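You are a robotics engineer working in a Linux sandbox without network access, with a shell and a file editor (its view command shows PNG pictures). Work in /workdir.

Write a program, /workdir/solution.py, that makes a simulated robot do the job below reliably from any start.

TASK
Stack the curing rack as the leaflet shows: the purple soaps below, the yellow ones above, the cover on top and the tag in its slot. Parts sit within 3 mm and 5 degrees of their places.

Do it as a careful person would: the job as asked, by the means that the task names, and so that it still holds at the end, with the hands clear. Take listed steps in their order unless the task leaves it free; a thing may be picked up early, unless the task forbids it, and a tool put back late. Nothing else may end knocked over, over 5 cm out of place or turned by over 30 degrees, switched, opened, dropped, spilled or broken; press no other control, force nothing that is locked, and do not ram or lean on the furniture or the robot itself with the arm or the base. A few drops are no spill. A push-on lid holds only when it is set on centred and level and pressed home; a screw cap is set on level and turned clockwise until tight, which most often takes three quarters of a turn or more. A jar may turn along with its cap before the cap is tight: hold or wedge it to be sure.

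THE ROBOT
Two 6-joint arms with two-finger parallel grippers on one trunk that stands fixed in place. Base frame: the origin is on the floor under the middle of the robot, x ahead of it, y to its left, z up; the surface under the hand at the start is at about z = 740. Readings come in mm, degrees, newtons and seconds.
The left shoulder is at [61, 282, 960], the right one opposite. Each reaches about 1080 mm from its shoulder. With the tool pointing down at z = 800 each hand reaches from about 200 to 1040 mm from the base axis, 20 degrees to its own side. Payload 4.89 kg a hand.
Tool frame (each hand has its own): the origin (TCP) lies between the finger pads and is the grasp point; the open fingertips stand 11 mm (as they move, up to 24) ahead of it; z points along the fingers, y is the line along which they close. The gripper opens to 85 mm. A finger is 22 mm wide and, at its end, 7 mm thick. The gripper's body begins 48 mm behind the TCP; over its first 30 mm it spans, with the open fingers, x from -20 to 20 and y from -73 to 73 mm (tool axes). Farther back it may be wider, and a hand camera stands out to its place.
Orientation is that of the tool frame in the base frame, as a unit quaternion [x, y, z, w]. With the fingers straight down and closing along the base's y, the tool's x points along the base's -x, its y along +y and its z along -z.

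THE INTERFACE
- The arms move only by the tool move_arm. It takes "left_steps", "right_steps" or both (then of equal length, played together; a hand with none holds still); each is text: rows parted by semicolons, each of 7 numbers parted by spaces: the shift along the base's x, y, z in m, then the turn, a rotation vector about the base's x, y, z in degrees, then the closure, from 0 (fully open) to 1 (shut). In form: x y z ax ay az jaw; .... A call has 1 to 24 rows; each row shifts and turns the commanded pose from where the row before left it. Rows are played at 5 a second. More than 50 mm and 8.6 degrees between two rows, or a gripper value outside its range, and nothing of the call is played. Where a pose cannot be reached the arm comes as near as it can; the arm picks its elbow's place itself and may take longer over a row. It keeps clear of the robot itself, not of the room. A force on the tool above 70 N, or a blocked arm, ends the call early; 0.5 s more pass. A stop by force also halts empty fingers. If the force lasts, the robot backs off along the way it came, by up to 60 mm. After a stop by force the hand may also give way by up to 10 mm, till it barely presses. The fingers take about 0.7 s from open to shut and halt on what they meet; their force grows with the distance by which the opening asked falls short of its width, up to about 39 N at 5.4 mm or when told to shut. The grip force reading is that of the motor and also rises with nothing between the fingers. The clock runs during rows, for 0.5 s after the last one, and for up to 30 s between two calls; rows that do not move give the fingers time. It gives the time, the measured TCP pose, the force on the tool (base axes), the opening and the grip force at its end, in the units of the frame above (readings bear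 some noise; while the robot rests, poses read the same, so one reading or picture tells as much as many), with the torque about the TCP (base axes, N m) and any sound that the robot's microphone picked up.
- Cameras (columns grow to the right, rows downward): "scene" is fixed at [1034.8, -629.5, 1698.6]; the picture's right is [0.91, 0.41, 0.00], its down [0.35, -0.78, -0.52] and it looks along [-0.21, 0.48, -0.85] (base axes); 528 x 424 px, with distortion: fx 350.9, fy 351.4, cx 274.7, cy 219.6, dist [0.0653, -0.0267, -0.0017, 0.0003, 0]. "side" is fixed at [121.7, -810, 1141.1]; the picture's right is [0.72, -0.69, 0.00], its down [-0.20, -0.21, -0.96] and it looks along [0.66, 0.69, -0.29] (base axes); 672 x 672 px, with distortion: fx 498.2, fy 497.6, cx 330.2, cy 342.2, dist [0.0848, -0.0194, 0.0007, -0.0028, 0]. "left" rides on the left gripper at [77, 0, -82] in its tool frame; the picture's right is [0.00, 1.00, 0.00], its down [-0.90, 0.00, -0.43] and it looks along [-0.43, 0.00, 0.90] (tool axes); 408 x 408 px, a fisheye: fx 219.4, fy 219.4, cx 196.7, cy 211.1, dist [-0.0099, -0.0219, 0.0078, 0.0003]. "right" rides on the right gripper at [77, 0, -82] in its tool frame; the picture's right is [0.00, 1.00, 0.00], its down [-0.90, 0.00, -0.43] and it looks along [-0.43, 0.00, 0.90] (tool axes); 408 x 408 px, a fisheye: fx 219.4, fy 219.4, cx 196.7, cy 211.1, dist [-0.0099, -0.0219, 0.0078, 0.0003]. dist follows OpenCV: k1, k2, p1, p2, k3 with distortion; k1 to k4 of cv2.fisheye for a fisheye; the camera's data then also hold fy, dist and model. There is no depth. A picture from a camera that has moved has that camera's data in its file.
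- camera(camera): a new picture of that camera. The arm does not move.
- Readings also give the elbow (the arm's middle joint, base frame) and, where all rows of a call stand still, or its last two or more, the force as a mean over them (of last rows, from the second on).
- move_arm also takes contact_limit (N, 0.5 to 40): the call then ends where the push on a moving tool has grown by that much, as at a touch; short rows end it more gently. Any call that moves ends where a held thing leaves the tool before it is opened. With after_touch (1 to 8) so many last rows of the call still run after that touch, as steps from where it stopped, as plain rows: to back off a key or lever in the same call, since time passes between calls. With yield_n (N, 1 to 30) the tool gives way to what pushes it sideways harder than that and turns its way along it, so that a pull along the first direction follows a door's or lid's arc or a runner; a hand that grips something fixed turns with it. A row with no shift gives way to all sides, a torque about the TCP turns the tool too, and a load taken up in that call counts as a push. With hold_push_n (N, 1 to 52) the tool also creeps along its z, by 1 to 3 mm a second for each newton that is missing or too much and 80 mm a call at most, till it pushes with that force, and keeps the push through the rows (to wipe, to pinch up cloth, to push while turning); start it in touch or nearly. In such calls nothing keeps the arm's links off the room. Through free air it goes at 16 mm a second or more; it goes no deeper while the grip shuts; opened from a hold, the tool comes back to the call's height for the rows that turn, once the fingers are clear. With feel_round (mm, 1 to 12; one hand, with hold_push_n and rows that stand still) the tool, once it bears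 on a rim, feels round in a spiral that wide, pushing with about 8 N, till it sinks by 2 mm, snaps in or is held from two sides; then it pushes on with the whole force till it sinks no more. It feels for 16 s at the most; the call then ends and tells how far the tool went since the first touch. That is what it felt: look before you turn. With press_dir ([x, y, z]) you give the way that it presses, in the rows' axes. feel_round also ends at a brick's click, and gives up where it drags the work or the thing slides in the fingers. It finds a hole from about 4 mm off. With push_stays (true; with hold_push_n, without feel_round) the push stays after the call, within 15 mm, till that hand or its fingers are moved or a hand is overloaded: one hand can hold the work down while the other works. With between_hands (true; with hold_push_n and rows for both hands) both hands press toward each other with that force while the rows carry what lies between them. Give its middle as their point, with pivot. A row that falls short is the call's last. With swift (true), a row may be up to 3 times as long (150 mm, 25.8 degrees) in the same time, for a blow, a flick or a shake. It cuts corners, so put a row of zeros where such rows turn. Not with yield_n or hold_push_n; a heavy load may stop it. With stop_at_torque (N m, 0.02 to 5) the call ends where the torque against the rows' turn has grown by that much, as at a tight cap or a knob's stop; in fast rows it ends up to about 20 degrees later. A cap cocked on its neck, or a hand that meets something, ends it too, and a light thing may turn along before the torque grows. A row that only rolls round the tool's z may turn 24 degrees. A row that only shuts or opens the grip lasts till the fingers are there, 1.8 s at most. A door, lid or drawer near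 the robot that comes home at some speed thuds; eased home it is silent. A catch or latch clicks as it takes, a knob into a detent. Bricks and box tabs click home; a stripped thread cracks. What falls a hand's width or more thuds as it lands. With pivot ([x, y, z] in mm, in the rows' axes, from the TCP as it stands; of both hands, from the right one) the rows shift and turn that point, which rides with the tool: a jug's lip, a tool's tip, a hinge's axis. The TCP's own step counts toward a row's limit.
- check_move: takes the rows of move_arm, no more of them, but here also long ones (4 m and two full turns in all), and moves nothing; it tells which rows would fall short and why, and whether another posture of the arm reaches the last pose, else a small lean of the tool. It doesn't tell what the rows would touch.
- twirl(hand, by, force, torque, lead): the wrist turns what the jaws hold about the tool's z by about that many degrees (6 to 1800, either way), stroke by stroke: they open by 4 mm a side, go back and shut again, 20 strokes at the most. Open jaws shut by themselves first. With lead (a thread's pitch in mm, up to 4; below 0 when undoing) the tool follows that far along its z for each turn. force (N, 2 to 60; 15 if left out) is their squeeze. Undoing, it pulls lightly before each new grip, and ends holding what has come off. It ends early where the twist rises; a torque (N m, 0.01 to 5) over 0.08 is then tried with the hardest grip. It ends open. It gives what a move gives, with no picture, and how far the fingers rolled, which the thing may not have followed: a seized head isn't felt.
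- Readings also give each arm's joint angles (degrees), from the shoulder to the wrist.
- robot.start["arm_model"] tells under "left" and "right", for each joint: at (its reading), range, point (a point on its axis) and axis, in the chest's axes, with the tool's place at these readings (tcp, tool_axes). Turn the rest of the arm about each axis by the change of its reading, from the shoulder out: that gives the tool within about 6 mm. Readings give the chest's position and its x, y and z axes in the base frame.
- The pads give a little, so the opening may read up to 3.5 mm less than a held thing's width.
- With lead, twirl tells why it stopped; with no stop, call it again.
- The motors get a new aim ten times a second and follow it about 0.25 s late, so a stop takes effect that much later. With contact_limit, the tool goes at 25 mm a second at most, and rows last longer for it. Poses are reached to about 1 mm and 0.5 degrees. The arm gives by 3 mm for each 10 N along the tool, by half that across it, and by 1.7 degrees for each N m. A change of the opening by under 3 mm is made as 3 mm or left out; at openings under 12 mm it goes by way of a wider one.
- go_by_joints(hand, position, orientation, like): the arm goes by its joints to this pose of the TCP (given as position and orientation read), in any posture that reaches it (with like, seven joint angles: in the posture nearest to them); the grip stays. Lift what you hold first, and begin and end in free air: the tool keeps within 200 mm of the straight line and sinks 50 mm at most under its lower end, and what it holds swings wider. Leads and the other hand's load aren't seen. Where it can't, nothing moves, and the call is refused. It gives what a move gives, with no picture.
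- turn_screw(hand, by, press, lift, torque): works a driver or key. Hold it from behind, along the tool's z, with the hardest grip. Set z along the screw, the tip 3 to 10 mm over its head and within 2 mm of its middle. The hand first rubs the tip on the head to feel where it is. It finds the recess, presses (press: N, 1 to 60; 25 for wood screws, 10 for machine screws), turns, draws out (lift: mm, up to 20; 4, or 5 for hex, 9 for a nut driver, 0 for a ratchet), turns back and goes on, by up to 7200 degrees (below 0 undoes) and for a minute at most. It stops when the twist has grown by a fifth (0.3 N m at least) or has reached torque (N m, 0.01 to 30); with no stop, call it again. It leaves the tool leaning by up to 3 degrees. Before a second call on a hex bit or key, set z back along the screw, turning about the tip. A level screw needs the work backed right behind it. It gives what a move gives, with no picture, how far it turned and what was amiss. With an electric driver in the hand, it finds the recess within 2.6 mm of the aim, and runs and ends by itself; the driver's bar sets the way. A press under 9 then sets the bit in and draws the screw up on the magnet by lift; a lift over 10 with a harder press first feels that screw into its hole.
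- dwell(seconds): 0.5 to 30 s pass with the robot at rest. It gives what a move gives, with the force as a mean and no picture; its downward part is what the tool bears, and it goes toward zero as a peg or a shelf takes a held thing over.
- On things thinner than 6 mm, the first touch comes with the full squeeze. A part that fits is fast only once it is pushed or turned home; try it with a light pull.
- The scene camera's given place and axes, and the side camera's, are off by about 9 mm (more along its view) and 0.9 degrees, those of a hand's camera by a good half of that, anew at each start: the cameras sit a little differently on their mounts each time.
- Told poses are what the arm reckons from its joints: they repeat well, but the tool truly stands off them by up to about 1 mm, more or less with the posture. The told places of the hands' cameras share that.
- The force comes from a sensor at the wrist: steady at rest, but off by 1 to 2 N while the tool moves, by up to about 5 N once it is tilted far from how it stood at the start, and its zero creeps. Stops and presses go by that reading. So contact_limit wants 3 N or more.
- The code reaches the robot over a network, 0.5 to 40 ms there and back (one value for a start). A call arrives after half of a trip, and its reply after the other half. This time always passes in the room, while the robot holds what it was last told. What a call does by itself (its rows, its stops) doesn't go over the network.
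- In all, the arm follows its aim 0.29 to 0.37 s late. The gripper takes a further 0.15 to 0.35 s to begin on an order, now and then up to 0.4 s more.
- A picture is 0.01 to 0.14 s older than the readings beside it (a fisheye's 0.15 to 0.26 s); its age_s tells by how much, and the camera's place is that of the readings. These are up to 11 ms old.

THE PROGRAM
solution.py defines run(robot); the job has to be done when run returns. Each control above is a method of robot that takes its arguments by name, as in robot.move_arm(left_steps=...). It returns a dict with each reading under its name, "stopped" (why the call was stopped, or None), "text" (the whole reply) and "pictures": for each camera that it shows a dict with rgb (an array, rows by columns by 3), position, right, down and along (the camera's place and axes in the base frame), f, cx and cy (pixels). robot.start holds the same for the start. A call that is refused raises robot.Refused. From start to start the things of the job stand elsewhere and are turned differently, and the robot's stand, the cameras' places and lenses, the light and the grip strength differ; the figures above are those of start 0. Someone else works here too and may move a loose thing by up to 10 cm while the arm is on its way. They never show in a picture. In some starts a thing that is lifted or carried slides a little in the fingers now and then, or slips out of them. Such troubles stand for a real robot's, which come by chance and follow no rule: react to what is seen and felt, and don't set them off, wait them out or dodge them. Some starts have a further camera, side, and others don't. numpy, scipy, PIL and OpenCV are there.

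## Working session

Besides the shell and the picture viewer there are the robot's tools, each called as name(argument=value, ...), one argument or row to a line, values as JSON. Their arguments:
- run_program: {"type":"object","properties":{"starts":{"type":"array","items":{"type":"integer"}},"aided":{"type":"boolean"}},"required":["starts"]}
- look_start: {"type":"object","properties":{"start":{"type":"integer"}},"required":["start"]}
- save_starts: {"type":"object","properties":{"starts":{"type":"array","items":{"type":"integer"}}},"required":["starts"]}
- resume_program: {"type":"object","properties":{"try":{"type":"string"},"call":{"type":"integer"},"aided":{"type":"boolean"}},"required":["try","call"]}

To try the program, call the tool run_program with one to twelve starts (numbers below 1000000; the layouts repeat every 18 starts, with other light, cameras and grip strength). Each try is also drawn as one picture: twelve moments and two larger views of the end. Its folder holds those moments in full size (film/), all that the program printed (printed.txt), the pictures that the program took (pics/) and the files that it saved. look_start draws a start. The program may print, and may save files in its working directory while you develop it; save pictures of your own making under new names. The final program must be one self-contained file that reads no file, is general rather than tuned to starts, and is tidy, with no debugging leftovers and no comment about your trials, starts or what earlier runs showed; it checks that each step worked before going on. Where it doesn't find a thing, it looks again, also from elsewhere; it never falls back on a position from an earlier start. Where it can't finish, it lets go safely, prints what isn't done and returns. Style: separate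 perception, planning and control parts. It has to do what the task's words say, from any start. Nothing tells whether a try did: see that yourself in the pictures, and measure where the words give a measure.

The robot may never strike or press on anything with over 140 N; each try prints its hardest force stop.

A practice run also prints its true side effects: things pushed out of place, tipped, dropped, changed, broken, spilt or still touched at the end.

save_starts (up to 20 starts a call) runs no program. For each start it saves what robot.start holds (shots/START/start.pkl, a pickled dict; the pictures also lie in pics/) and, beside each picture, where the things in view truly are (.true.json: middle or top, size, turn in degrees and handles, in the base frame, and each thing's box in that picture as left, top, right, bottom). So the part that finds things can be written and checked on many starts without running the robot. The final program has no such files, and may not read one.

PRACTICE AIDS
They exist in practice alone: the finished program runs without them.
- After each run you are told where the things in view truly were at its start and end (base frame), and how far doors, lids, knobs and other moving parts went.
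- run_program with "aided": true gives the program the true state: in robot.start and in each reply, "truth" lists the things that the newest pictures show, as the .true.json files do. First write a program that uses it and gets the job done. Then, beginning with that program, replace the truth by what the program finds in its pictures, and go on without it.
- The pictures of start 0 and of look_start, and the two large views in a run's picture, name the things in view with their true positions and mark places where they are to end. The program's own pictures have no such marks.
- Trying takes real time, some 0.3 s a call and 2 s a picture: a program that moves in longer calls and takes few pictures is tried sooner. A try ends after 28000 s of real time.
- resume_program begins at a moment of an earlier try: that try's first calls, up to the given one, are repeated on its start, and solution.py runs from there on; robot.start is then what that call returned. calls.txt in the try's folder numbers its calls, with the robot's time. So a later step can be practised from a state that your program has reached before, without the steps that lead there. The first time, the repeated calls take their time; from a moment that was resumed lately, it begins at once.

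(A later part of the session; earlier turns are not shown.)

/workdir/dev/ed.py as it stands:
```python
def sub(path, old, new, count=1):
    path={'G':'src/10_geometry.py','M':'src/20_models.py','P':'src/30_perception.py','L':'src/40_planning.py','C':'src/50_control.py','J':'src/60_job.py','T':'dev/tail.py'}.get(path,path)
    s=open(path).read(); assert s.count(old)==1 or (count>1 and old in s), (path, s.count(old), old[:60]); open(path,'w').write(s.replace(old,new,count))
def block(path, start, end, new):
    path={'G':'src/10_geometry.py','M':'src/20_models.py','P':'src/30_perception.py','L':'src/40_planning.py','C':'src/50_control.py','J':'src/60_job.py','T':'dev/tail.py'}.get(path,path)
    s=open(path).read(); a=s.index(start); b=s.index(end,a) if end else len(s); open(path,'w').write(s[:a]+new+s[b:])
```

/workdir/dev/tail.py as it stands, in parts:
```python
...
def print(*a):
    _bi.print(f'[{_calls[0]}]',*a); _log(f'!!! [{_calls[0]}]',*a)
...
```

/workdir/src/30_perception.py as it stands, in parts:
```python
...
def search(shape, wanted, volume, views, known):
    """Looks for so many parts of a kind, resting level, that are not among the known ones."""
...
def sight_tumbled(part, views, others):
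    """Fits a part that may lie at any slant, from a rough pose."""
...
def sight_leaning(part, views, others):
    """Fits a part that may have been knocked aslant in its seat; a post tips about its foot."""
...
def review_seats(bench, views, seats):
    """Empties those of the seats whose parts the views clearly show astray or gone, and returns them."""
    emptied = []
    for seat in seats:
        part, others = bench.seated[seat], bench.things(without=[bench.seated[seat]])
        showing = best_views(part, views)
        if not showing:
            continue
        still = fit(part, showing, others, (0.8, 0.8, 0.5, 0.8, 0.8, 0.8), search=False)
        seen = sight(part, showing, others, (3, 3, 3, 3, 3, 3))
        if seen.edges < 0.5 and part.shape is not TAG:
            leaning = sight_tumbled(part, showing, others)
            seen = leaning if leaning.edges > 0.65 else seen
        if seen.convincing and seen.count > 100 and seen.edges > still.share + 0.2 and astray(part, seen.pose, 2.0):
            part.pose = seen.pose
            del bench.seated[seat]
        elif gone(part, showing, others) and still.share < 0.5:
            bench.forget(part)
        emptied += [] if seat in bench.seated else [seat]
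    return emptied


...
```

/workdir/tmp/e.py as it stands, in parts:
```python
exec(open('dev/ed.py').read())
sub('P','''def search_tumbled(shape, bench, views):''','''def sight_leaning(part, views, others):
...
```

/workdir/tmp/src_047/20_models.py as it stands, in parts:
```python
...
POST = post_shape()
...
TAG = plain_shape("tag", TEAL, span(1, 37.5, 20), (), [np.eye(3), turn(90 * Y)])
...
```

```bash
cd /workdir && sed -n 284,500p src/30_perception.py; cat dev/t68.py
```

```text
    level_ = frame((*part.position[:2], BENCH_HEIGHT + MAT_THICKNESS), turn(heading(part.pose[:3, 0]) * Z))
    spread, values = np.array([5, 5, 9, 0.5, 0.5, 0.5, 30, 30, 0.8, 0.15, 0.15, 5]), np.zeros(12)

    def misses(guess):
        camera, pose = mount.pose(guess[:6]), varied(level_, guess[6:], np.eye(3))
        return np.concatenate([trace.offsets_for(pose, trace.view.told @ camera) for trace in traces]) - seen

    mount.error, part.pose = values[:6], level_
    for doubt in ((6, 6, 8, 0.7, 0.7, 2), (3, 3, 3, 0.4, 0.4, 1), (1, 1, 1, 0.2, 0.2, 0.3)):
        traces = [Trace(Part(part.shape, fit(part, [view], [], doubt).pose), view, [], 3) for view in views]
        seen, weight = (np.concatenate(v) for v in zip(*(trace.peaks(1.5) for trace in traces)))
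        worth = np.concatenate([trace.worth for trace in traces])
        for tolerance in (10.0, 5.0, 3.0, 2.0, 1.5, 1.5):
            miss = misses(values)
            slopes = np.column_stack([misses(values + step) - miss for step in 0.01 * np.eye(12)]) / 0.01
            trust = worth * weight / (1 + (miss / tolerance) ** 2) ** 2
            values = values - np.linalg.solve(slopes.T * trust @ slopes + np.diag(spread ** -2),
                                              slopes.T @ (trust * miss) + values / spread ** 2)
        mount.error, part.pose = values[:6], varied(level_, values[6:], np.eye(3))
    return np.mean((np.abs(misses(values)) < 1.0) & (weight > 0.1))


def colour_shown(part, views, others):
    """How much of its colour the views show at the part's visible marks: those on it and those beside it."""
    shape, shown = part.shape, ([], [])
    alone, scene = Scene([part]), Scene([part] + [other for other in others if other is not part])
    for view in views:
        for marks, values in zip((shape.inside, shape.beside), shown):
            points = apply(part.pose, marks)
            points = points[view.covers(points)]
            depth, colour, _ = scene.cast(view.eye, points)
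            expected = colour == shape.key
            if marks is shape.inside:
                expected &= depth > alone.cast(view.eye, points)[0] - 0.1
            else:
                expected = ~expected
            values.extend(sample(view.colours[shape.key], view.project(points[expected])))
    return shown


def likeness(part, views, others):
    """How much more of its colour the views show on a part than beside it."""
    on, beside = colour_shown(part, views, others)
    return np.mean(on or [0]) - np.mean(beside or [0])


def gone(part, views, others):
    """Whether views that ought to show a part well show something else there."""
    on, beside = colour_shown(part, views, others)
    return len(on) >= 80 and np.mean(on) - np.mean(beside or [0]) < (0.05 if part.shape is TAG else 0.25)


class Volume:
    """The colours that views agree on, on a grid over the bench. Where one sees the mat, there is air."""

    def __init__(self, views, pose, half, heights, step, farthest):
        self.pose, self.heights, self.step = pose, np.asarray(heights, float), step
        self.xs, self.ys = (np.arange(-h, h, step) for h in half)
        self.colours = np.zeros((GREEN + 1, len(heights), len(self.xs), len(self.ys)), np.float32)
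        self.seen = np.zeros_like(self.colours[0])
        grid = np.stack(np.meshgrid(self.xs, self.ys, [0.0], indexing="ij"), -1)[:, :, 0]
        for level_, height in enumerate(heights):
            points, total, empty = apply(pose, grid + height * Z), 0.3, 0.0
            for view in views:
                pixels = view.project(points)
                weight = sample(view.open_area, pixels) * ramp(-norm(points - view.eye) / farthest, -1, -0.7)
                weight *= 0.4 if view.tool is None else 1.0
                total = total + weight
                shown = np.array([weight * sample(image, pixels) for image in view.colours])
                self.colours[:, level_] += shown
                empty = np.maximum(empty, shown[GREEN])
            self.colours[:, level_] /= total
            self.seen[level_] = 1 - 0.3 / total
            self.colours[[RED, PURPLE, YELLOW], level_] *= 1 - 0.8 * empty

    def matches(self, colour, inside, beside, yaws, count, apart):
        """The best places for a pattern of points, as (score, pose); none nearer to another than `apart`."""
        pad = int(norm(np.concatenate([inside, beside])[:, :2]).max() / self.step) + 2
        layers = np.pad(self.colours[colour], ((0, 0), (pad, pad), (pad, pad)))
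        rows, columns = len(self.xs), len(self.ys)
        scores = np.zeros((len(yaws), rows, columns), np.float32)
        for score, yaw in zip(scores, yaws):
            for points, sign in ((inside, 1), (beside, -1)):
                cells = np.rint(points @ turn(yaw * Z).T / self.step).astype(int) + pad
                levels = np.abs(points[:, 2:] - self.heights).argmin(1)
                total = np.zeros_like(score)
                for k, (i, j, _) in zip(levels, cells):
                    total += layers[k, i:i + rows, j:j + columns]
                score += sign * total / len(points)
        best, found = scores.max(0), []
        for _ in range(count):
            i, j = np.unravel_index(best.argmax(), best.shape)
            place = frame((self.xs[i], self.ys[j], 0), turn(yaws[scores[:, i, j].argmax()] * Z))
            found.append((best[i, j], self.pose @ place))
            best[np.hypot(self.xs[:, None] - self.xs[i], self.ys - self.ys[j]) < apart] = -1
        return found


def find_mat(views):
    """The pose of the mat's middle with its x away from the robot, or None where it isn't seen.

    It is the rectangle within reach that holds the most green and is seen to have none round it.
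    """
    volume = Volume(views, frame((700, 0, BENCH_HEIGHT + MAT_THICKNESS)), (650, 1100), [0], 6.0, 4000)
    green = 2 * volume.colours[GREEN, 0] - volume.seen[0]
    in_reach = np.hypot(volume.xs[:, None] + volume.pose[0, 3], volume.ys) < 1050
    offsets = volume.step * (np.indices((175, 175)).transpose(1, 2, 0) - 87)
    found = []
    for yaw in np.arange(-90, 90, 1.0):
        outside = (np.abs(offsets @ turn(yaw * Z)[:2, :2]) - MAT_HALF).max(2)
        on, beside = ramp(-outside, -3, 3), ramp(outside, -3, 3) * (outside < 50)
        pattern = (on / on.sum() - beside / beside.sum()).astype(np.float32)
        scores = in_reach * cv2.filter2D(green, -1, pattern, borderType=cv2.BORDER_CONSTANT)
        i, j = np.unravel_index(scores.argmax(), scores.shape)
        found.append((scores[i, j], volume.pose @ frame((volume.xs[i], volume.ys[j], 0), turn(yaw * Z))))
    score, pose = max(found, key=lambda match: match[0])
    if score < 0.3:
        return None
    return pose if pose[:2, 0] @ pose[:2, 3] > 0 else pose @ HALF_TURNS[2]


def proposals(shape, volume):
    """Poses in which a kind of part may be resting in a volume, the likeliest first."""
    found, above = [], 1e3 * Z
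    for stance in shape.stances:
        scene = Scene([Part(shape, stance)])
        inside, beside = apply(stance, shape.inside), apply(stance, shape.beside)
        inside = inside[scene.cast(above, inside)[1] == shape.key]
        depth, colour, _ = scene.cast(above, beside)
        beside = beside[((colour != shape.key) | (depth > norm(beside - above))) & (beside[:, 2] > 3)]
        whole = 360 if shape is BASE else 1 if shape is POST and stance[2, 2] > 0.9 else 180
        yaws = np.arange(0, whole, 4 if shape in DECKS else 10)
        found += [(score, pose @ stance)
                  for score, pose in volume.matches(shape.key, inside - 3 * Z, beside - 3 * Z, yaws, 30, 10)]
    found.sort(key=lambda match: -match[0])
    return [pose for score, pose in found if score > max(0.04, 0.35 * found[0][0])]


class Surplus:
    """What views show of a colour, over the bench, beyond what the known things account for."""

    def __init__(self, views, bench, colour):
        scene, self.layers = Scene(bench.things() + [bench.mat, Part(WORKTOP, bench.mat.pose)]), []
        for view in views:
            rays, size = view.rays(2), view.tones.shape[1::-1]
            depth, met, _ = scene.cast(view.eye, view.eye + rays.reshape(-1, 3))
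            depth, met = (cv2.resize(image.reshape(rays.shape[:2]).astype(np.float32), size,
                                     interpolation=cv2.INTER_NEAREST) for image in (depth, met == colour))
            shown = view.colours[colour]
            weight = view.open_area * (depth < 1000) * (1 - shown * cv2.dilate(met, np.ones((5, 5))))
            vote = shown - (1 - shown) * (0.5 + 0.5 * view.colours[GREEN])
            self.layers.append((view, np.dstack([vote * weight, weight, depth])))

    def near(self, point, count=8):
        """The same, from those views only that show a point from nearest."""
        few = copy.copy(self)
        showing = [layer for layer in self.layers if layer[0].covers(point[None])[0]]
        few.layers = sorted(showing, key=lambda layer: norm(layer[0].eye - point))[:count]
        return few

    def _votes(self, points):
        """For each view: its vote on the colour at the points, that vote's weight, and the ways to its eye."""
        for view, layer in self.layers:
            vote, weight, depth = np.moveaxis(sample(layer, view.project(points)), -1, 0)
            ways = view.eye - points
            shown = norm(ways) < np.minimum(depth + 2, 600)
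            yield shown * vote, shown * weight, ways

    def at(self, points):
        """Above zero where several views agree that the colour is at a point."""
        votes, total = np.full(len(points), -1.0), 1.0
        for vote, weight, _ in self._votes(points):
            votes, total = votes + vote - 0.5 * (weight - vote), total + weight
        return votes / total

    def covered(self, points, normals):
        """The votes of all the pixels that a surface would cover."""
        return sum((vote * np.maximum((ways * normals).sum(-1), 0) / norm(ways) ** 3).mean(-1)
                   for vote, _, ways in self._votes(points))


def tumbled_proposals(shape, surplus, mat, spots=3):
    """Poses, at any height and slant, that fit a kind of part into the largest surpluses of its colour."""
    grid = apply(mat.pose, np.mgrid[-220:240:6, -610:610:6, -6:230:6].reshape(3, -1).T)
    values = surplus.at(grid)
    grid, values = grid[values > 0], values[values > 0]
    dice, found, reach = np.random.default_rng(0), [], 0.6 * shape.size.max()
    for _ in range(spots):
        if values.sum() < 1:
            break
        centres = grid[dice.choice(len(grid), 200, p=values / values.sum())]
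        spot = max(centres, key=lambda centre: values @ (norm(grid - centre) < reach))
        inside = norm(grid - spot) < reach
        anchors = dice.choice(grid[inside], 24000 if shape in DECKS else 6000, p=values[inside] / values[inside].sum())
        found += settle(shape, surplus.near(spot), anchors, dice)
        grid, values = grid[~inside], values[~inside]
    return [pose for score, pose in sorted(found, key=lambda match: -match[0])]


def settle(shape, surplus, anchors, dice):
    """The best few unlike poses, as (score, pose), from a random search that begins at points of the part."""
    def scores(positions, turns, marks):
        points, normals = (array[:marks] @ np.swapaxes(turns, -1, -2) for array in (shape.skin, shape.normals))
        points = points + positions[..., None, :]
        return surplus.covered(points, normals) - (points[..., 2].min(-1) < BENCH_HEIGHT - 4)

    turns = Rotation.from_quat(dice.normal(size=(len(anchors), 4)) * ((0.3, 0.3, 1, 1) if shape in DECKS else 1))
    positions, turns = anchors - turns.apply(dice.choice(shape.inside, len(anchors))), turns.as_matrix()
    marks = 80
    for count, width in ((120, 8.0), (60, 6.0), (30, 4.0), (20, 3.0), (16, 2.0), (12, 1.5), (12, 1.0)):
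        best, marks = np.argsort(-scores(positions, turns, marks))[:count], 9600 // count
        steps = width * dice.normal(size=(count, 30, 6)) * (np.arange(30) > 0)[:, None]
        spins = Rotation.from_rotvec(steps[..., 3:].reshape(-1, 3) * 2.5 / shape.size.max()).as_matrix()
        positions, turns = positions[best, None] + steps[..., :3], spins.reshape(count, 30, 3, 3) @ turns[best, None]
        best = np.arange(count), scores(positions, turns, marks).argmax(1)
        positions, turns = positions[best], turns[best]
    kept = []
# leaning search on all logged reviews
exec(open('dev/env.py').read())
import re,os
def reviews(run):
    log=open(f'runs/{run}/log.txt').read(); stocks={int(a):int(b) for a,b in re.findall(r'stock \[\d+\] v(\d+)-(\d+)',log)}
    for f in sorted(glob.glob(f'runs/{run}/r[0-9]*.pkl')):
        n=int(f[-7:-4])
        if n in stocks and stocks[n]<n: continue
        ns=list(range(n,stocks[n]+1)) if n in stocks else [n]+([] if glob.glob(f'runs/{run}/s{n+1:03d}_*') else [n+1])
        V,M=load_views(run,which=[0,6,7,8]+ns); V=[v for v in V if v.n in ns]
        for v in V: v.mount.error=v.d['mount']
        yield n,load_bench(f),V
if __name__=='__main__':
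  for run in sys.argv[1:]:
    for n,b,V in reviews(run):
        for seat in b.open_seats():
            if seat.shape is not POST: continue
            part=b.seated[seat]; oth=b.things(without=[part]); sh=best_views(part,V)
            if not sh: print(run,n,seat.name,'UNSEEN'); continue
            s=sight(part,sh,oth,(3,)*6)
            if s.edges>0.72: continue
            t=time.time(); l=sight_leaning(part,sh,oth)
            print(run,n,seat.name[0]+seat.name[-1],len(sh),f'up e{s.edges:.2f} c{s.colour:.2f} n{s.count} | lean e{l.edges:.2f} c{l.colour:.2f} n{l.count} %.1f/%.1f'%misfit(part,l.pose),f'd{l.merit-s.merit:.2f} {time.time()-t:.0f}s',flush=True)
```

```bash
cd /workdir && cat src/50_control.py; cat dev/tail.py; cat dev/inject.txt
```

```text
# ======================================================================================
# Control: one arm's motions and pictures
# ======================================================================================

class Arm:
    """Moves one hand, keeps track of its commanded pose and takes its pictures."""

    MOST_ROWS = 24

    def __init__(self, robot, hand):
        self.robot, self.hand, self.readings = robot, hand, robot.start
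        chest = frame(robot.start["chest position"], np.array(robot.start["chest axes"], float).T)
        self.kinematics = Kinematics(robot.start["arm_model"][hand], chest)
        self.mount = Mount()
        self.aim = self.tool
        self.closure = float(np.clip(1 - self.opening / FULL_OPENING, 0, 1))
        self.load, self.grip = None, None

    def reading(self, name):
        return np.array(self.readings[f"{self.hand}_{name}"], float)

    @property
    def tool(self):
        return frame(self.reading("position"), Rotation.from_quat(self.reading("orientation")).as_matrix())

    @property
    def opening(self):
        return float(self.reading("grip_width"))

    @property
    def shut(self):
        """Whether the fingers have closed on nothing."""
        return self.opening < 0.8

    def carry(self, part):
        """From now on the part goes with the hand, as it lies in it now."""
        self.load, self.grip = part, None if part is None else inverse(self.tool) @ part.pose

    def play(self, poses, **options):
        """Plays a row for each pose, more for a long step. Returns why the robot stopped early, or None."""
        marks = []
        for last, pose in zip([self.aim] + poses, poses):
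            shift, spin = difference(last, pose)
            count = 1 + int(max(norm(shift) / 48, norm(spin) / 8.4))
            marks += [between(last, pose, (n + 1) / count) for n in range(count)]
        for first in range(0, len(marks), self.MOST_ROWS):
            rows, aim = [], self.aim
            for mark in marks[first:first + self.MOST_ROWS]:
                shift, spin = difference(aim, mark)
                shift, spin = shift.round(1), spin.round(2)  # as finely as the robot takes them
                rows.append(" ".join(f"{value:.4f}" for value in (*shift / 1000, *spin, self.closure)))
                aim = moved(aim, shift, spin)
            try:
                self.readings = self.robot.move_arm(**{f"{self.hand}_steps": ";".join(rows)}, **options)
            except self.robot.Refused as refusal:
                raise Trouble(f"a move of the {self.hand} arm was refused: {refusal}")
            shift, spin = difference(aim, self.tool)
            stopped = self.readings["stopped"] or ("it fell short" if norm(shift) > 8 or norm(spin) > 4 else None)
            self.aim = self.tool if stopped else aim
            if self.load is not None:
                self.load.pose = self.tool @ self.grip
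                if self.shut:
                    raise Trouble(f"the {self.load.shape.name} slipped out of the fingers")
            if stopped:
                return stopped
        return None

    def follow(self, legs):
        """Travels along legs of closely spaced poses, easing in and out of each."""
        poses, last = [], self.aim
        for leg in legs:
            marks = [last] + leg
            count = int(np.ceil(len(leg) * (0.85 if self.load is None else 1.2))) + 1
            for share in np.linspace(0, 1, count + 1)[1:]:
                along = len(leg) * (1 - np.cos(np.pi * share)) / 2
                n = min(int(along), len(leg) - 1)
                poses.append(between(marks[n], marks[n + 1], along - n))
            last = leg[-1]
            poses.append(last)
        return self.play(poses + [last] * 2)

    def slide(self, goal, step=12.0, limit=None):
        """Goes straight to a pose, so many mm a row; with a limit it stops at a touch of that force."""
        shift, spin = difference(self.aim, goal)
        count = max(1, int(np.ceil(max(norm(shift) / step, norm(spin) / 3))))
        poses = [between(self.aim, goal, share) for share in np.linspace(0, 1, count + 1)[1:]]
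        return self.play(poses + [goal] * 2, **({} if limit is None else {"contact_limit": limit}))

    def trim(self, goal):
        """Takes out what the arm has fallen short of a pose."""
        shift, spin = difference(self.tool, goal)
        if norm(shift) > 0.35 or norm(spin) > 0.25:
            self.play([moved(self.aim, shift, spin)] * 3)

    def set_opening(self, opening):
        self.closure = float(np.clip((FULL_OPENING - opening) / 85.6, 0, 1)) if opening > 0 else 1.0
        self.play([self.aim] * 5)

    def holding_at(self, pose, shift=(0, 0, 0)):
        """The pose of the tool that brings its load to a pose, or to a shift from there."""
        return moved(pose, shift) @ inverse(self.grip)

    def view(self):
        picture = self.robot.camera(camera=self.hand)["pictures"][self.hand]
        return View(picture, self.mount, self.tool, self.opening)


class Crew:
    """Gets the two arms about among the things on the bench."""

    def __init__(self, arms, bench):
        self.arms, self.bench = arms, bench

    def other(self, arm):
        return next(other for other in self.arms.values() if other is not arm)

    def nearer(self, point):
        return min(self.arms.values(), key=lambda arm: norm((arm.kinematics.shoulder - point)[:2]))

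    def space(self, arm):
        other = self.other(arm)
        obstacles = Boxes.join([self.bench.obstacles([arm.load]), other.kinematics.body(other.tool, other.opening)])
        load = None if arm.load is None else arm.load.shape.hull.at(arm.grip)
        return Space(arm.kinematics, obstacles, gripper(round(arm.opening)), load)

    def way(self, arm, goal):
        """The legs of a free way to a pose, if need be by the arm's parking pose; None where there is none."""
        space, floor = self.space(arm), self.bench.safe_height()
        legs = space.way(arm.aim, goal, floor)
        if legs is None:
            home = parking(arm.kinematics, self.bench)
            out, back = space.way(arm.aim, home, floor), space.way(home, goal, floor)
            legs = None if out is None or back is None else out + back
        return legs

    def travel(self, arm, goal, legs=None):
        legs = legs or self.way(arm, goal)
        if legs is None:
            raise Trouble(f"the {arm.hand} arm has no free way")
        stopped = arm.follow(legs) if legs else None
        if stopped:
            raise Trouble(f"the {arm.hand} arm was stopped on its way: {stopped}")

    @staticmethod
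    def slide(arm, goal, **options):
        stopped = arm.slide(goal, **options)
        if stopped:
            raise Trouble(f"the {arm.hand} hand was stopped: {stopped}")

    def withdraw(self, arm):
        """Lifts a hand out from between the things."""
        space, up = self.space(arm), lifting_way(arm.aim)
        least = space.above(arm.aim, self.bench.safe_height() + 20) - arm.aim[2, 3]
        rises = (rise for rise in range(0, 150, 10) if rise >= least and space.gap(moved(arm.aim, rise * up)) >= 15)
        rise = next(rises, 100)
        if rise:
            arm.slide(moved(arm.aim, rise * up), step=8)

    def park(self, arm):
        pose = parking(arm.kinematics, self.bench)
        if max(map(norm, difference(arm.aim, pose))) > 10:
            self.travel(arm, pose)

    def look(self, arm, eye, target, **options):
        """A view of a target from about a place, or None where the arm has no such viewpoint."""
        pose = viewpoint(self.space(arm), arm.aim, eye, target, **options)
        legs = None if pose is None else self.way(arm, pose)
        if legs is None:
            return None
        self.travel(arm, pose, legs)
        return arm.view()




# ---- dev logging ----
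import pickle as _pk, time as _tm, sys as _sys, traceback as _tb, builtins as _bi
np.set_printoptions(suppress=True,precision=2,linewidth=200)
_n=[len(__import__('glob').glob('v*.pkl'))]; _calls=[0]; _t0=_tm.time(); _deep=[0]
def _log(*a):
    with open('log.txt','a') as f: _bi.print(*a,file=f)
def print(*a):
    _bi.print(f'[{_calls[0]}]',*a); _log(f'!!! [{_calls[0]}]',*a)
def _v(self):
    reply = self.robot.camera(camera=self.hand); picture=reply["pictures"][self.hand]; _calls[0]+=1
    _pk.dump(dict(truth=reply.get('truth'),picture=picture,hand=self.hand,tool=self.tool,opening=self.opening,mount=self.mount.error.copy(),clock=self.readings['clock']),open(f'v{_n[0]:03d}.pkl','wb'))
    v=View(picture, self.mount, self.tool, self.opening); v.n=_n[0]; _n[0]+=1
    return v
Arm.view=_v
_sight=sight; _k=[0]
def sight(part,views,others,spread,axes=np.eye(3)):
    r=_sight(part,views,others,spread,axes); d=difference(part.pose,r.pose)
    if len(views)==1 and not _deep[0]:
        view=views[0]
        _log(f'     v{view.n} {part.shape.name}: e{r.edges:.2f} c{r.colour:.2f} n{r.count}',axes.T@d[0],axes.T@d[1])
        _pk.dump(dict(part=(part.shape.name,part.pose,r.pose),things=[(p.shape.name,p.pose) for p in others if p is not part],spread=spread,axes=axes),open(f's{view.n:03d}_{part.shape.name.split()[0]}.pkl','wb'))
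    return r
_sih=sight_in_hand
def sight_in_hand(part,view,others):
    r=_sih(part,view,others); d=difference(part.pose,r.pose); axes=view.tool[:3,:3]
    _log(f'     v{view.n} hand {part.shape.name}: e{r.edges:.2f} c{r.colour:.2f} n{r.count}','' if r.pose is part.pose else f'SLID {axes.T@d[0]} {axes.T@d[1]}')
    _pk.dump(dict(part=(part.shape.name,part.pose,r.pose),things=[(p.shape.name,p.pose) for p in others if p is not part],axes=axes),open(f's{view.n:03d}_hand.pkl','wb'))
    return r
_gone=gone
def gone(part,views,others):
    on,b=colour_shown(part,views,others); l=np.mean(on or [0])-np.mean(b or [0])
    if len(on)>=80 and l<0.5: _log(f'     gone? v{views[0].n} {part.shape.name} {part.position.round()} n{len(on)} l{l:.2f}')
    return _gone(part,views,others)
def _dump(bench,name):
    inv={id(p):s.name for s,p in bench.seated.items()}
    _pk.dump(dict(mat=bench.mat.pose,parts=[(p.shape.name,p.pose,inv.get(id(p))) for p in bench.parts],stands=[(p.shape.name,p.pose) for p in bench.stands]),open(name,'wb'))
_ts=take_stock
def take_stock(bench,views):
    before={id(p):(p,p.pose) for p in bench.parts}; _dump(bench,f'b{views[0].n:03d}_before.pkl')
    _deep[0]+=1; _ts(bench,views); _deep[0]-=1
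    _dump(bench,f'b{views[0].n:03d}_after.pkl')
    _log(f'stock [{_calls[0]}] v{views[0].n}-{views[-1].n} lacking',{s.name:c for s,c in bench.lacking().items()},'stands',len(bench.stands))
    if before:
        for p,pose in before.values():
            if p not in bench.parts: _log('   lost',p.shape.name,pose[:3,3].round())
            elif norm(p.position-pose[:3,3])>3: _log('   shifted',p.shape.name,pose[:3,3].round(),(p.position-pose[:3,3]).round(1))
        for p in bench.parts:
            if id(p) not in before: _log('   new',p.shape.name,p.position.round(),p.pose[2,:3])
_st=search_tumbled
def search_tumbled(shape,bench,views):
    t=_tm.process_time(); p=_st(shape,bench,views); _log('   tumbled',shape.name,p and (p.position.round(),p.pose[2,:3]),f'cpu{_tm.process_time()-t:.0f}'); return p
_rs=review_seats
def review_seats(bench,views,seats):
    _dump(bench,f'r{views[0].n:03d}.pkl'); line=[]
    for seat in seats:
        part=bench.seated[seat]; sh=best_views(part,views); s=_sight(part,sh,bench.things(),(3,)*6); line.append(f'{seat.name[:1]}{seat.name[-1]} e{s.edges:.2f} c{s.colour:.2f} n{s.count} %.1f/%.1f'%misfit(part,s.pose))
    _deep[0]+=1; r=_rs(bench,views,seats); _deep[0]-=1
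    _log(f'review v{views[0].n}',[s.name for s in r],' | '.join(line)); return r
_cal=calibrate
def calibrate(mount,part,views):
    r=_cal(mount,part,views); _log('calibrated',round(r,2),len(views),mount.error); return r
_nm=Planner.next_move
def _next(self,seats):
    t=_tm.process_time(); _dump(self.bench,f'p{_n[0]:03d}.pkl'); m=_nm(self,seats)
    if m: _log(f'move [{_calls[0]}] t{_tm.time()-_t0:.0f}',m.part.shape.name,m.part.position.round(),m.seat and m.seat.name,m.pick.hand,m.pick.grasp.width,m.pick.tool[:3,2],m.place.tool[:3,2],f'cpu{_tm.process_time()-t:.0f}')
    return m
Planner.next_move=_next
_lower=Job.lower
def _lo(self,arm,pose,depth,offsets,leeway):
    for o in offsets:
        _h[0]=None; r=_lower(self,arm,pose,depth,[o],leeway); _log('   lower',o.round(1),r,'at',None if _h[0] is None else _h[0][0]-pose[:3,3],_h[0] and _h[0][1],'w',arm.opening)
        if r: return True
    return False
Job.lower=_lo
_h=[None]; _slide=Arm.slide
def _sl(self,goal,step=12.0,limit=None):
    r=_slide(self,goal,step,limit)
    if step==1.5 and self.load is not None: _h[0]=(self.load.position.copy(),self.reading('ft_force'))
    return r
Arm.slide=_sl
_fh=Job.free_hands
def _free(self):
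    _dump(self.bench,f'f{_calls[0]:04d}.pkl')
    for a in self.arms.values(): _log('   hand',a.hand,a.tool[:3,3].round(1),a.tool[:3,2],a.tool[:3,1],a.opening,a.load and a.load.shape.name)
    _pk.dump({h:(a.tool,a.opening,a.grip) for h,a in self.arms.items()},open(f'h{_calls[0]:04d}.pkl','wb'))
    _fh(self)
Job.free_hands=_free
_run=run; _inj=dict(at=None,rng=None,count=0,rows=0)
_grasp=Job.grasp
def _gr(self,arm,part,hold,shove):
    if shove is not None: _log('   shove',shove.round(1))
    _inj['at']=None; _grasp(self,arm,part,hold,shove)
    if _inj['rng'] is not None:
        n=_inj.setdefault(part.shape.name,0); p=INJECT.get(part.shape.name,INJECT['*']); p=p[min(n,len(p)-1)]; _inj[part.shape.name]+=1
        if _inj['rng'].random()<p: _inj.update(at=_inj['rng'].random(),arm=arm)
Job.grasp=_gr
_follow=Arm.follow
def _fo(self,legs):
    if _inj['at'] is None or self.load is None: return _follow(self,legs)
    poses=[]; play=self.play; self.play=lambda p,**k: poses.extend(p); _follow(self,legs); del self.play
    k=min(len(poses)-3,1+int(_inj['at']*17)); _inj['at']=None; name=self.load.shape.name
    self.play(poses[:k]); c=self.closure; _log('DROP',name,'from',self.load.position.round(),'row',k,'of',len(poses))
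    self.closure=max(0,1-(self.opening+14)/85.3); self.play(poses[k:k+2]+poses[k:k+2][-1:]*4); self.closure=1.0; self.play([self.aim]*5)
    return 'dropped'
Arm.follow=_fo
INJECT=@@INJECT@@
def run(robot):
    if 'truth' in robot.start: _inj['rng']=np.random.default_rng(int(abs(robot.start['pictures']['scene']['position'][0])*1000)+INJECT.get('seed',0))
    class R:
        start=robot.start; Refused=robot.Refused
        def camera(s,**k): return robot.camera(**k)
        def move_arm(s,**k):
            r=robot.move_arm(**k); _calls[0]+=1
            if r['stopped'] and 'as much as was asked' not in r['stopped']: _log(f'   stop [{_calls[0]}]',r['stopped'][:200])
            for line in r['text'].split('\n'):
                if 'heard' in line: _log(f'   sound [{_calls[0]}]',line[line.index('heard'):][:120])
            return r
    try: _run(R())
    except Exception: print(_tb.format_exc())
    _log('end',_calls[0],round(_tm.time()-_t0))
{'*':[0.2],'tag':[0.6,0],'tray':[0.7,0],'cover':[0.7,0],'seed':1}
```

```bash
cd /workdir && python3 - <<'E'
exec(open('dev/ed.py').read())
sub('P','''        if seen.edges < 0.5 and part.shape is not TAG:
            leaning = sight_tumbled(part, showing, others)
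            seen = leaning if leaning.edges > 0.65 else seen
''','''        if seen.edges < (0.7 if part.shape is POST else 0.5) and part.shape is not TAG:
            leaning = sight_leaning(part, showing, others)
            seen = leaning if leaning.edges > 0.6 and leaning.merit > seen.merit + 0.15 else seen
''')
E
cat dev/env.py; awk 'length>120{print FILENAME": "FNR}' src/*.py; ls runs | tail -40; grep -h '^review' runs/04[7]*/log.txt runs/037*/log.txt | tr '|' '\n' | grep -oE '[a-z][0-9a-z] e[0-9.]+ c[-0-9.]+ n[0-9]+' | awk '{e=substr($2,2)+0;c=substr($3,2)+0;n=substr($4,2)+0; if(n>100 && !(e+c/2>0.85 || (e>0.52&&c>0.2) || (e>0.3&&c>0.6) || (e>0.45&&c>0.35))) print}' | sort | uniq -c | head -50
```

```text
import sys,time,glob,pickle,json
sys.path.insert(0,'dev')
for f in sorted(glob.glob('src/*.py')): exec(compile(open(f).read(),f,'exec'))
import geo0 as g
np.set_printoptions(suppress=True,precision=2,linewidth=170)
def start(n): return pickle.load(open(f'shots/{n}/start.pkl','rb'))
def truth(n):
    out={}
    for f in glob.glob(f'shots/{n}/pics/*.true.json'):
        for t in json.load(open(f))['things']: out[(t['name'],tuple(t['centre']))]=t
    return list(out.values())
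def toolpose(s,h): return frame(s[h+'_position'],Rotation.from_quat(s[h+'_orientation']).as_matrix())
def start_views(s):
    out={}
    for c,p in s['pictures'].items():
        v=View(p,Mount(),toolpose(s,c) if c in HANDS else None); v.rgb=p['rgb']; out[c]=v
    return out
def kit_frame(n):
    T=truth(n); P=np.array([t['centre'] for t in T if t['name']=='rack post'])
    d=np.linalg.svd(P[:,:2]-P[:,:2].mean(0))[2][0]; d=d*np.sign(d[1]); yaw=heading(d)-90
    b=[t for t in T if 'base' in t['name']][0]['centre']
    R=turn(yaw*Z); L=(P-b)@R; y0=L[:,1].max()-260 if np.sum(L[:,1]>0)==4 else L[:,1].min()+260
    return frame(np.array([b[0],b[1],749])+R@[L[:,0].mean()+124,y0,0],R)
def load_views(run,mounts=None,which=None):
    mounts=mounts or {h:Mount() for h in HANDS}; out=[]
    for f in sorted(glob.glob(f'runs/{run}/v*.pkl')):
        n=int(f[-7:-4])
        if which is not None and n not in which: continue
        d=pickle.load(open(f,'rb')); v=View(d['picture'],mounts[d['hand']],d['tool'],d['opening']); v.rgb=d['picture']['rgb']; v.hand=d['hand']; v.n=n; v.d=d; out.append(v)
    return out,mounts
def draw(v,parts,others=None,scale=2,gain=1.5,crop=None):
    im=cv2.resize(np.clip(v.rgb[...,::-1]*gain,0,255).astype(np.uint8),None,fx=scale,fy=scale,interpolation=cv2.INTER_CUBIC)
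    for p in parts:
        loc=visible_edges(p,v,others if others is not None else parts)[0]
        for u in v.project(apply(p.pose,loc)): cv2.circle(im,tuple(np.rint((u+.5)*scale-.5).astype(int)),0,(0,255,0),-1)
    if crop is not None:
        c=(v.project(crop[0][None])[0]*scale).astype(int); r=crop[1]*scale; im=cv2.copyMakeBorder(im,r,r,r,r,0)[c[1]:c[1]+2*r,c[0]:c[0]+2*r]
    return im
def compare(n,parts):
    errs=[]
    for t in truth(n%18):
        sh={'curing rack base':BASE,'rack post':POST,'fresh lavender soap':PURPLE_SOAP,'fresh lemongrass soap':YELLOW_SOAP}.get(t['name'])
        if sh is None: continue
        c=[p for p in parts if p.shape is sh]
        if not c: errs.append((sh.name,None)); continue
        mid=lambda p: apply(p.pose,(-1,0,17)) if sh is BASE else p.position
        p=min(c,key=lambda p:norm(mid(p)-t['centre'])); errs.append((sh.name,mid(p)-t['centre']))
    return errs
def found(n):
    d=pickle.load(open(f'tmp/found{n}.pkl','rb')); M={h:Mount() for h in HANDS}
    for h in HANDS: M[h].error=d['mounts'][h]
    S={s.name:s for s in KIT}
    return d['mat'],[Part(S[a],p) for a,p in d['parts']],M
SH={s.name:s for s in (*KIT,TAG_HOLDER,POST_HOLDER)}
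def load_sight(run,n,name):
    V,M=load_views(run,which=[n]); v=V[0]; v.mount.error=v.d['mount']
    d=pickle.load(open(glob.glob(f'runs/{run}/s{n:03d}_{name}*.pkl')[0],'rb'))
    return v,Part(SH[d['part'][0]],d['part'][1]),Part(SH[d['part'][0]],d['part'][2]),[Part(SH[a],p) for a,p in d['things']],d
def load_bench(path):
    d=pickle.load(open(path,'rb')); b=Bench(d['mat']); seats={s.name:s for ss in STEPS for s in ss}
    def clean(p): return frame(p[:3,3],Rotation.from_matrix(p[:3,:3]).as_matrix())
    for name,pose,seat in d['parts']:
        p=Part(SH[name],clean(pose)); b.parts.append(p)
        if seat: b.seated[seats[seat]]=p
    b.stands=[Part(SH[a],p) for a,p in d['stands']]; return b
def kin(n):
    s=start(n%18); chest=frame(s['chest position'],np.array(s['chest axes']).T)
    return {h:Kinematics(s['arm_model'][h],chest) for h in HANDS}
def views_of(run,a,b):
    V,M=load_views(run,which=range(a,b+1))
    for v in V: v.mount.error=v.d['mount']
    return V
src/30_perception.py: 554
src/40_planning.py: 15
035_start204
035_start205
035_start206
035_start207
035_start208
036_start209
036_start210
036_start211
036_start212
036_start213
036_start214
036_start215
036_start216
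036_start217
037_start207
037_start211
037_start212
037_start215
037_start218
037_start219
037_start220
037_start221
038_start218
039_start218
040_start218
041_start218
042_start218
043_start218
044_start218
045_start218
046_start218
047_start218
047_start222
047_start223
047_start224
047_start225
047_start226
047_start227
047_start231
047_start236
      1 l1 e0.25 c0.02 n742
      1 l2 e0.14 c0.04 n635
      1 l3 e0.11 c0.02 n244
      1 l3 e0.22 c0.55 n308
      1 l4 e0.16 c-0.02 n458
      1 tg e0.28 c0.26 n234
      1 tg e0.40 c0.27 n228
      1 tg e0.43 c0.00 n527
      1 tg e0.43 c0.28 n235
      1 tg e0.47 c0.16 n234
      1 tg e0.47 c0.21 n237
      1 tg e0.51 c0.14 n227
      1 tg e0.52 c0.30 n233
      1 tg e0.58 c0.07 n538
      1 tg e0.65 c0.06 n564
      1 y1 e0.18 c-0.02 n627
      1 y2 e0.35 c0.00 n586
      1 y3 e0.22 c-0.00 n484
      1 y4 e0.18 c0.00 n654
```

```bash
cd /workdir && sed -n 250,399p src/20_models.py
```

```text
    def place_of(self, seat):
        return self.deck_of(seat).pose @ frame(seat.place)

    def rack(self):
        """The base and all that has been put onto it."""
        return self.all(BASE) + list(self.seated.values())

    def top_deck(self):
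        return max((part for part in self.rack() if part.shape in DECKS), key=lambda part: part.position[2])

    def forget(self, part):
        self.parts.remove(part)
        self.seated = {seat: other for seat, other in self.seated.items() if other is not part}

    def clutter(self):
        """The loose parts that lie on a deck or lean over it."""
        def over(part, deck_):
            column = Boxes.spanning([span(51, 128, (12, 150))]).at(deck_.pose)
            return part is not deck_ and part.hull().gap(column, 1.0) < -1.0

        decks = [part for part in self.parts if part.shape in DECKS]
        return [part for part in self.loose() if any(over(part, deck_) for deck_ in decks)]

    def safe_height(self):
        """A height above all that someone could have pushed into the way."""
        return max([self.mat.position[2] + 50] + [part.top for part in self.loose(*DECKS, *SOAPS)]) + 12

    def shift(self, part, pose):
        """Corrects a part's pose; the whole rack goes with one of its decks."""
        together = self.rack() if part.shape in DECKS and part in self.rack() else [part]
        change = frame(pose[:3, 3], turn(difference(part.pose, pose)[1])) @ frame(-part.position)
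        for member in together:
            member.pose = change @ member.pose

    def things(self, without=()):
        return [part for part in self.parts + self.stands if part not in without]

    def obstacles(self, without=()):
        """Boxes round everything that a hand must not touch; the mat and the bench come first."""
        fixed = Boxes.join([self.mat.shape.hull.grown((4, 4, 0)), BENCH_TOP, FURNITURE, LEAFLET])
        return Boxes.join([fixed.at(self.mat.pose), *(part.hull() for part in self.things(without))])


FULL_OPENING = 85.3


def fingertip(opening):
    """How far the fingertips stand ahead of the TCP; they swing forward as they close."""
    return np.sqrt(57.5 ** 2 - (opening / 2 - 5.65) ** 2) - 33.0


@functools.lru_cache(maxsize=None)
def fingers(opening):
    """The fingers and their links, in the tool frame; the two pads come first."""
    half, tip = opening / 2, fingertip(opening)
    pads = [span(11, (half * s, (half + 7.5) * s), (tip - 38, tip)) for s in (-1, 1)]
    joints = [span(13.5, ((half + 1) * s, (half + out) * s), (tip - back, tip - front))
              for s in (-1, 1) for out, front, back in ((15, 30, 50), (31, 42, 58))]
    links = []
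    for s in (-1, 1):
        knuckle, elbow = (0, (half + 7.5) * s, tip - 44.5), (0, (half + 25.5) * s, tip - 51)
        crank = (0, (62.3 - (42.65 - half) ** 2 / 330) * s, -80 + (42.65 - half) * 0.5)
        links += [Boxes.bar((0, 13.2 * s, -77.5), knuckle, X, 19.5, 6.5), Boxes.bar(crank, elbow, X, 19.5, 8),
                  Boxes.bar((0, 30 * s, -83.5), crank, X, 14, 10)]
    return Boxes.join([Boxes.spanning(pads + joints), *links])


PALM = Boxes.spanning([span(20, 42, (-85, -63)), span(38, 42, (-150, -78))])
COLLAR = Boxes.join(Boxes.spanning([span(55, 23, (-185, -83))]).at(frame(rotation=turn(45 * n * Z))) for n in range(4))
CAMERA_ON_TOOL = frame((77, 0, -82), turn(-25.4 * Y) @ turn(90 * Z))
HAND_CAMERA = Boxes.join([Boxes.spanning([span(24, 24, (-28, 4))]).at(CAMERA_ON_TOOL),
                          Boxes.spanning([span((38, 90), 14, (-135, -100))])])


@functools.lru_cache(maxsize=None)
def gripper(*openings):
    """The room that the hand takes at these openings, with a margin round its body and its camera."""
    return Boxes.join([*map(fingers, openings), PALM.grown(3), COLLAR.grown(1.5), HAND_CAMERA.grown(4)])


POINTING_DOWN = np.diag([-1.0, 1.0, -1.0])
Posture = namedtuple("Posture", "wrist angles ease joints")


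class Kinematics:
    """One arm, elbow up. Its wrist angles are pitch, lean and roll against the arm's own plane."""

    LEAST_BEND, MOST_BEND = 12.0, 146.0
    LEAST_RADIUS = 200.0  # of the wrist, from the axis about which the whole arm swings
    LOWEST_ANGLES, HIGHEST_ANGLES = (-55.0, -62.0, -162.0), (95.0, 62.0, 162.0)

    def __init__(self, model, chest):
        points, axes = apply(chest, model["point"]), np.array(model["axis"]) @ chest[:3, :3].T
        tcp, pointing = apply(chest, model["tcp"]), chest[:3, :3] @ np.array(model["tool_axes"])[:, 2]
        across = axes[1]
        self.shoulder = points[0]
        self.upper_arm = norm(np.cross(points[3] - points[1], across))
        self.forearm = norm(np.cross(points[4] - points[3], across))
        self.tool_length = (tcp - points[5]) @ pointing
        wrist = tcp - self.tool_length * pointing
        self.offset = (wrist - self.shoulder) @ across
        self.wrist_length = norm(np.cross(wrist - points[4], across))

    def _plane(self, wrist):
        """The turn of the arm's plane about the vertical, for a place of the wrist."""
        out = wrist - self.shoulder
        return turn((heading(out) - np.degrees(np.arcsin(np.clip(self.offset / norm(out[:2]), -1, 1)))) * Z)

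    def posture(self, tool):
        """The arm's posture for a pose of the tool; its ease is how far it stays from its limits."""
        wrist = tool[:3, 3] - self.tool_length * tool[:3, 2]
        plane = self._plane(wrist)
        own = plane.T @ tool[:3, :3] @ POINTING_DOWN
        angles = np.degrees([-np.arctan2(own[0, 2], own[2, 2]), -np.arcsin(np.clip(own[1, 2], -1, 1)),
                             np.arctan2(own[1, 0], own[1, 1])])
        across, outward = plane[:, 1], unit(plane @ (own[2, 2], 0, -own[0, 2]))
        knuckle = wrist - self.wrist_length * outward
        end = knuckle - self.offset * across
        reach = norm(end - self.shoulder)
        cosine = (reach ** 2 - self.upper_arm ** 2 - self.forearm ** 2) / (2 * self.upper_arm * self.forearm)
        bend = np.degrees(np.arccos(np.clip(cosine, -1, 1)))
        rise = np.degrees(np.arcsin(np.clip(self.forearm * np.sin(np.radians(bend)) / reach, -1, 1)))
        elbow = self.shoulder + self.upper_arm * turn(-rise * across) @ unit(end - self.shoulder)
        ease = min(0.55 * (bend - self.LEAST_BEND), self.MOST_BEND - bend,
                   0.3 * (norm((wrist - self.shoulder)[:2]) - self.LEAST_RADIUS),
                   *(angles - self.LOWEST_ANGLES), *(self.HIGHEST_ANGLES - angles))
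        return Posture(wrist, angles, ease, (elbow, end, knuckle, across, outward))

    def links(self, tool, posture):
        """Boxes round the arm's links."""
        elbow, end, knuckle, across, outward = posture.joints
        inward = np.sign(self.offset) * across
        bars = [(tool[:3, 3] - 150 * tool[:3, 2], posture.wrist - 62 * tool[:3, 2], outward, 44, 44),
                (knuckle - 62 * outward, posture.wrist, across, 44, 44),
                (end - 55 * inward, knuckle, outward, 46, 46),
                (elbow, end, across, 55, 50),
                (self.shoulder + 138 * inward, elbow + 138 * inward, across, 70, 60)]
        return Boxes.join(Boxes.bar(*bar) for bar in bars)

    def body(self, tool, opening=FULL_OPENING):
        """Boxes round the arm and its hand, with the berth that the other arm has to give them."""
        return Boxes.join([self.links(tool, self.posture(tool)), gripper(round(opening)).at(tool)]).grown(15)

    def tool(self, wrist, angles, height):
        """The pose of the tool with the wrist over a place and the TCP at a height."""
        pitch, lean, roll = angles
        axes = self._plane(wrist) @ turn(-pitch * Y) @ turn(lean * X) @ turn(roll * Z) @ POINTING_DOWN
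        return frame((*(wrist + self.tool_length * axes[:, 2])[:2], height), axes)
```

```bash
cd /workdir && for f in runs/0{29,30,35,36,37,47}_*/log.txt; do grep -h '^review' $f | tr '|' '\n' | grep -oE '[a-z][0-9a-z] e[0-9.]+ c[-0-9.]+ n[0-9]+' | awk -v f=$f '{e=substr($2,2)+0;c=substr($3,2)+0;n=substr($4,2)+0; if($1!="tg" && n>100 && !(e+c/2>0.85 || (e>0.52&&c>0.2) || (e>0.3&&c>0.6) || (e>0.45&&c>0.35))) print f, $0}'; done; echo; for f in runs/0{29,30,35,36,37,47}_*/log.txt; do grep -h '^review' $f | tr '|' '\n' | grep -oE '[a-z][0-9a-z] e[0-9.]+ c[-0-9.]+ n[0-9]+' | awk -v f=$f '{e=substr($2,2)+0;c=substr($3,2)+0;n=substr($4,2)+0; if($1!="tg" && n>100 && (e<0.45 || c<0.5)) print f, $0}'; done | head -60; sed -n 550,556p src/30_perception.py; sed -n 13,17p src/40_planning.py; sed -n 205,250p src/20_models.py
```

```text
runs/037_start218/log.txt l4 e0.16 c-0.02 n458
runs/037_start218/log.txt l3 e0.11 c0.02 n244
runs/037_start218/log.txt l2 e0.14 c0.04 n635
runs/037_start218/log.txt l1 e0.25 c0.02 n742
runs/047_start236/log.txt l3 e0.22 c0.55 n308
runs/047_start236/log.txt y4 e0.18 c0.00 n654
runs/047_start236/log.txt y3 e0.22 c-0.00 n484
runs/047_start236/log.txt y2 e0.35 c0.00 n586
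runs/047_start236/log.txt y1 e0.18 c-0.02 n627

runs/037_start218/log.txt l4 e0.16 c-0.02 n458
runs/037_start218/log.txt l3 e0.11 c0.02 n244
runs/037_start218/log.txt l2 e0.14 c0.04 n635
runs/037_start218/log.txt l1 e0.25 c0.02 n742
runs/047_start236/log.txt l4 e0.38 c0.74 n801
runs/047_start236/log.txt l3 e0.22 c0.55 n308
runs/047_start236/log.txt l3 e0.42 c0.83 n144
runs/047_start236/log.txt y4 e0.18 c0.00 n654
runs/047_start236/log.txt y3 e0.22 c-0.00 n484
runs/047_start236/log.txt y2 e0.35 c0.00 n586
runs/047_start236/log.txt y1 e0.18 c-0.02 n627
    """The base's rough pose, or None. Each view is searched by itself, so the cameras need not be calibrated."""
    sightings = []
    for view in views:
        volume = Volume([view], mat.pose, np.add(MAT_HALF, 60), np.arange(0, 37, 6), 3.0, 650)
        sightings += [sight(Part(BASE, pose), [view], [], (4, 4, 8, 0.7, 0.7, 2)) for pose in proposals(BASE, volume)[:3]]
    clear = [seen for seen in sightings if seen.convincing and seen.count > 300]
    return max(clear, key=lambda seen: seen.edges + seen.colour).pose if clear else None
    def gap(self, tool, enough=15.0):
        """The least distance from the obstacles, up to `enough`."""
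        moving = [self.hand.at(tool), self.kinematics.links(tool, self.kinematics.posture(tool)).grown(self.LINK_MARGIN)]
        if self.load is not None:
            moving.append(self.load.at(tool))

    @property
    def top(self):
        return self.hull().corners()[:, 2].max()

    def hull(self):
        return self.shape.hull.at(self.pose)


class Bench:
    """What is believed to be on the bench: the mat, the kit's parts and the stands they came in."""

    def __init__(self, mat_pose):
        self.mat = Part(MAT, mat_pose)
        self.parts, self.stands = [], []
        self.seated = {}

    def all(self, shape):
        return [part for part in self.parts if part.shape is shape]

    @property
    def base(self):
        return next(iter(self.all(BASE)), None)

    def loose(self, *shapes):
        """The parts of these kinds, or of any kind, that don't belong to the rack yet."""
        rack = self.rack()
        return [part for part in self.parts if part.shape in (shapes or KIT) and part not in rack]

    def lacking(self):
        """How many parts of each kind have not been found."""
        return {shape: count - len(self.all(shape)) for shape, count in KIT.items() if len(self.all(shape)) < count}

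    def waiting(self):
        """The empty seats of the first step that isn't done."""
        empty = ([seat for seat in seats if seat not in self.seated] for seats in STEPS)
        return next((seats for seats in empty if seats), [])

    def open_seats(self):
        """The filled seats that nothing has been stacked over."""
        return [seat for seat in self.seated if self.deck_of(seat) is self.top_deck()]

    def deck_of(self, seat):
        return self.all(seat.deck)[0]

    def place_of(self, seat):
```

```bash
cd /workdir && grep -H 'lower .*False' runs/0{29,30,35,36,37,47}_*/log.txt | python3 -c "
import sys,re
for l in sys.stdin:
    m=re.search(r'at \[([^\]]*)\]',l)
    if m and float(m.group(1).split()[2])<0: print(l.strip()[:170])
"; grep -c 'lower .*False' runs/0{29,30,35,36,37,47}_*/log.txt | awk -F: '{s+=$2} END{print s}'; grep -c 'lower .*True' runs/0{29,30,35,36,37,47}_*/log.txt | awk -F: '{s+=$2} END{print s}'
```

```text
runs/047_start236/log.txt:   lower [0. 0. 0.] False at [ 0.46 -0.32 -8.56] [-1.1  0.1  0.8] w 19.5
runs/047_start236/log.txt:   lower [0. 0. 0.] False at [-0.49  0.03 -8.88] [-0.4 -0.5  0.5] w 19.5
runs/047_start236/log.txt:   lower [0.5 0.9 0. ] False at [-0.33  0.64 -8.69] [-0.5 -0.1  0.7] w 19.5
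runs/047_start236/log.txt:   lower [-0.9 -0.4 -0. ] False at [-0.85 -0.29 -8.79] [-0.1  0.3  0.9] w 19.5
runs/047_start236/log.txt:   lower [ 1.  -0.2  0. ] False at [ 0.48 -0.06 -9.09] [-1.   0.4  0.9] w 19.5
runs/047_start236/log.txt:   lower [-0.7  0.8 -0. ] False at [-1.24  0.49 -8.69] [ 0.2 -0.2  0.8] w 19.5
runs/047_start236/log.txt:   lower [ 0.1 -1.  -0. ] False at [-0.43 -1.1  -8.59] [-0.6  0.6  0.5] w 19.5
runs/047_start236/log.txt:   lower [0. 0. 0.] False at [-0.6   0.12 -9.03] [-0.6  0.4  0.4] w 19.5
runs/047_start236/log.txt:   lower [1.  1.7 0. ] False at [ 1.61  1.21 -8.43] [-1.1 -0.4  0.7] w 19.5
runs/047_start236/log.txt:   lower [-1.9 -0.5 -0. ] False at [-2.6  -0.33 -8.63] [ 0.4 -0.1  0.8] w 19.5
runs/047_start236/log.txt:   lower [ 1.7 -1.   0. ] False at [ 2.04 -0.69 -9.24] [0.5 0.1 0.3] w 19.5
runs/047_start236/log.txt:   lower [-0.5  1.9  0. ] False at [-0.5   1.97 -8.43] [-0.9  1.5  2.2] w 19.5
runs/047_start236/log.txt:   lower [-1.  -1.7 -0. ] False at [-1.53 -1.65 -8.43] [ 0.7 -0.4  0.3] w 19.5
runs/047_start236/log.txt:   lower [1.9 0.5 0. ] False at [ 1.95  0.69 -8.63] [0.6 0.4 0.3] w 19.5
runs/047_start236/log.txt:   lower [-1.7  1.  -0. ] False at [-1.05  1.19 -8.83] [ 0.7 -0.2  0. ] w 19.5
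runs/047_start236/log.txt:   lower [ 0.5 -1.9 -0. ] False at [ 0.95 -2.51 -9.13] [ 0.4 -0.1  0.5] w 19.5
155
968
```

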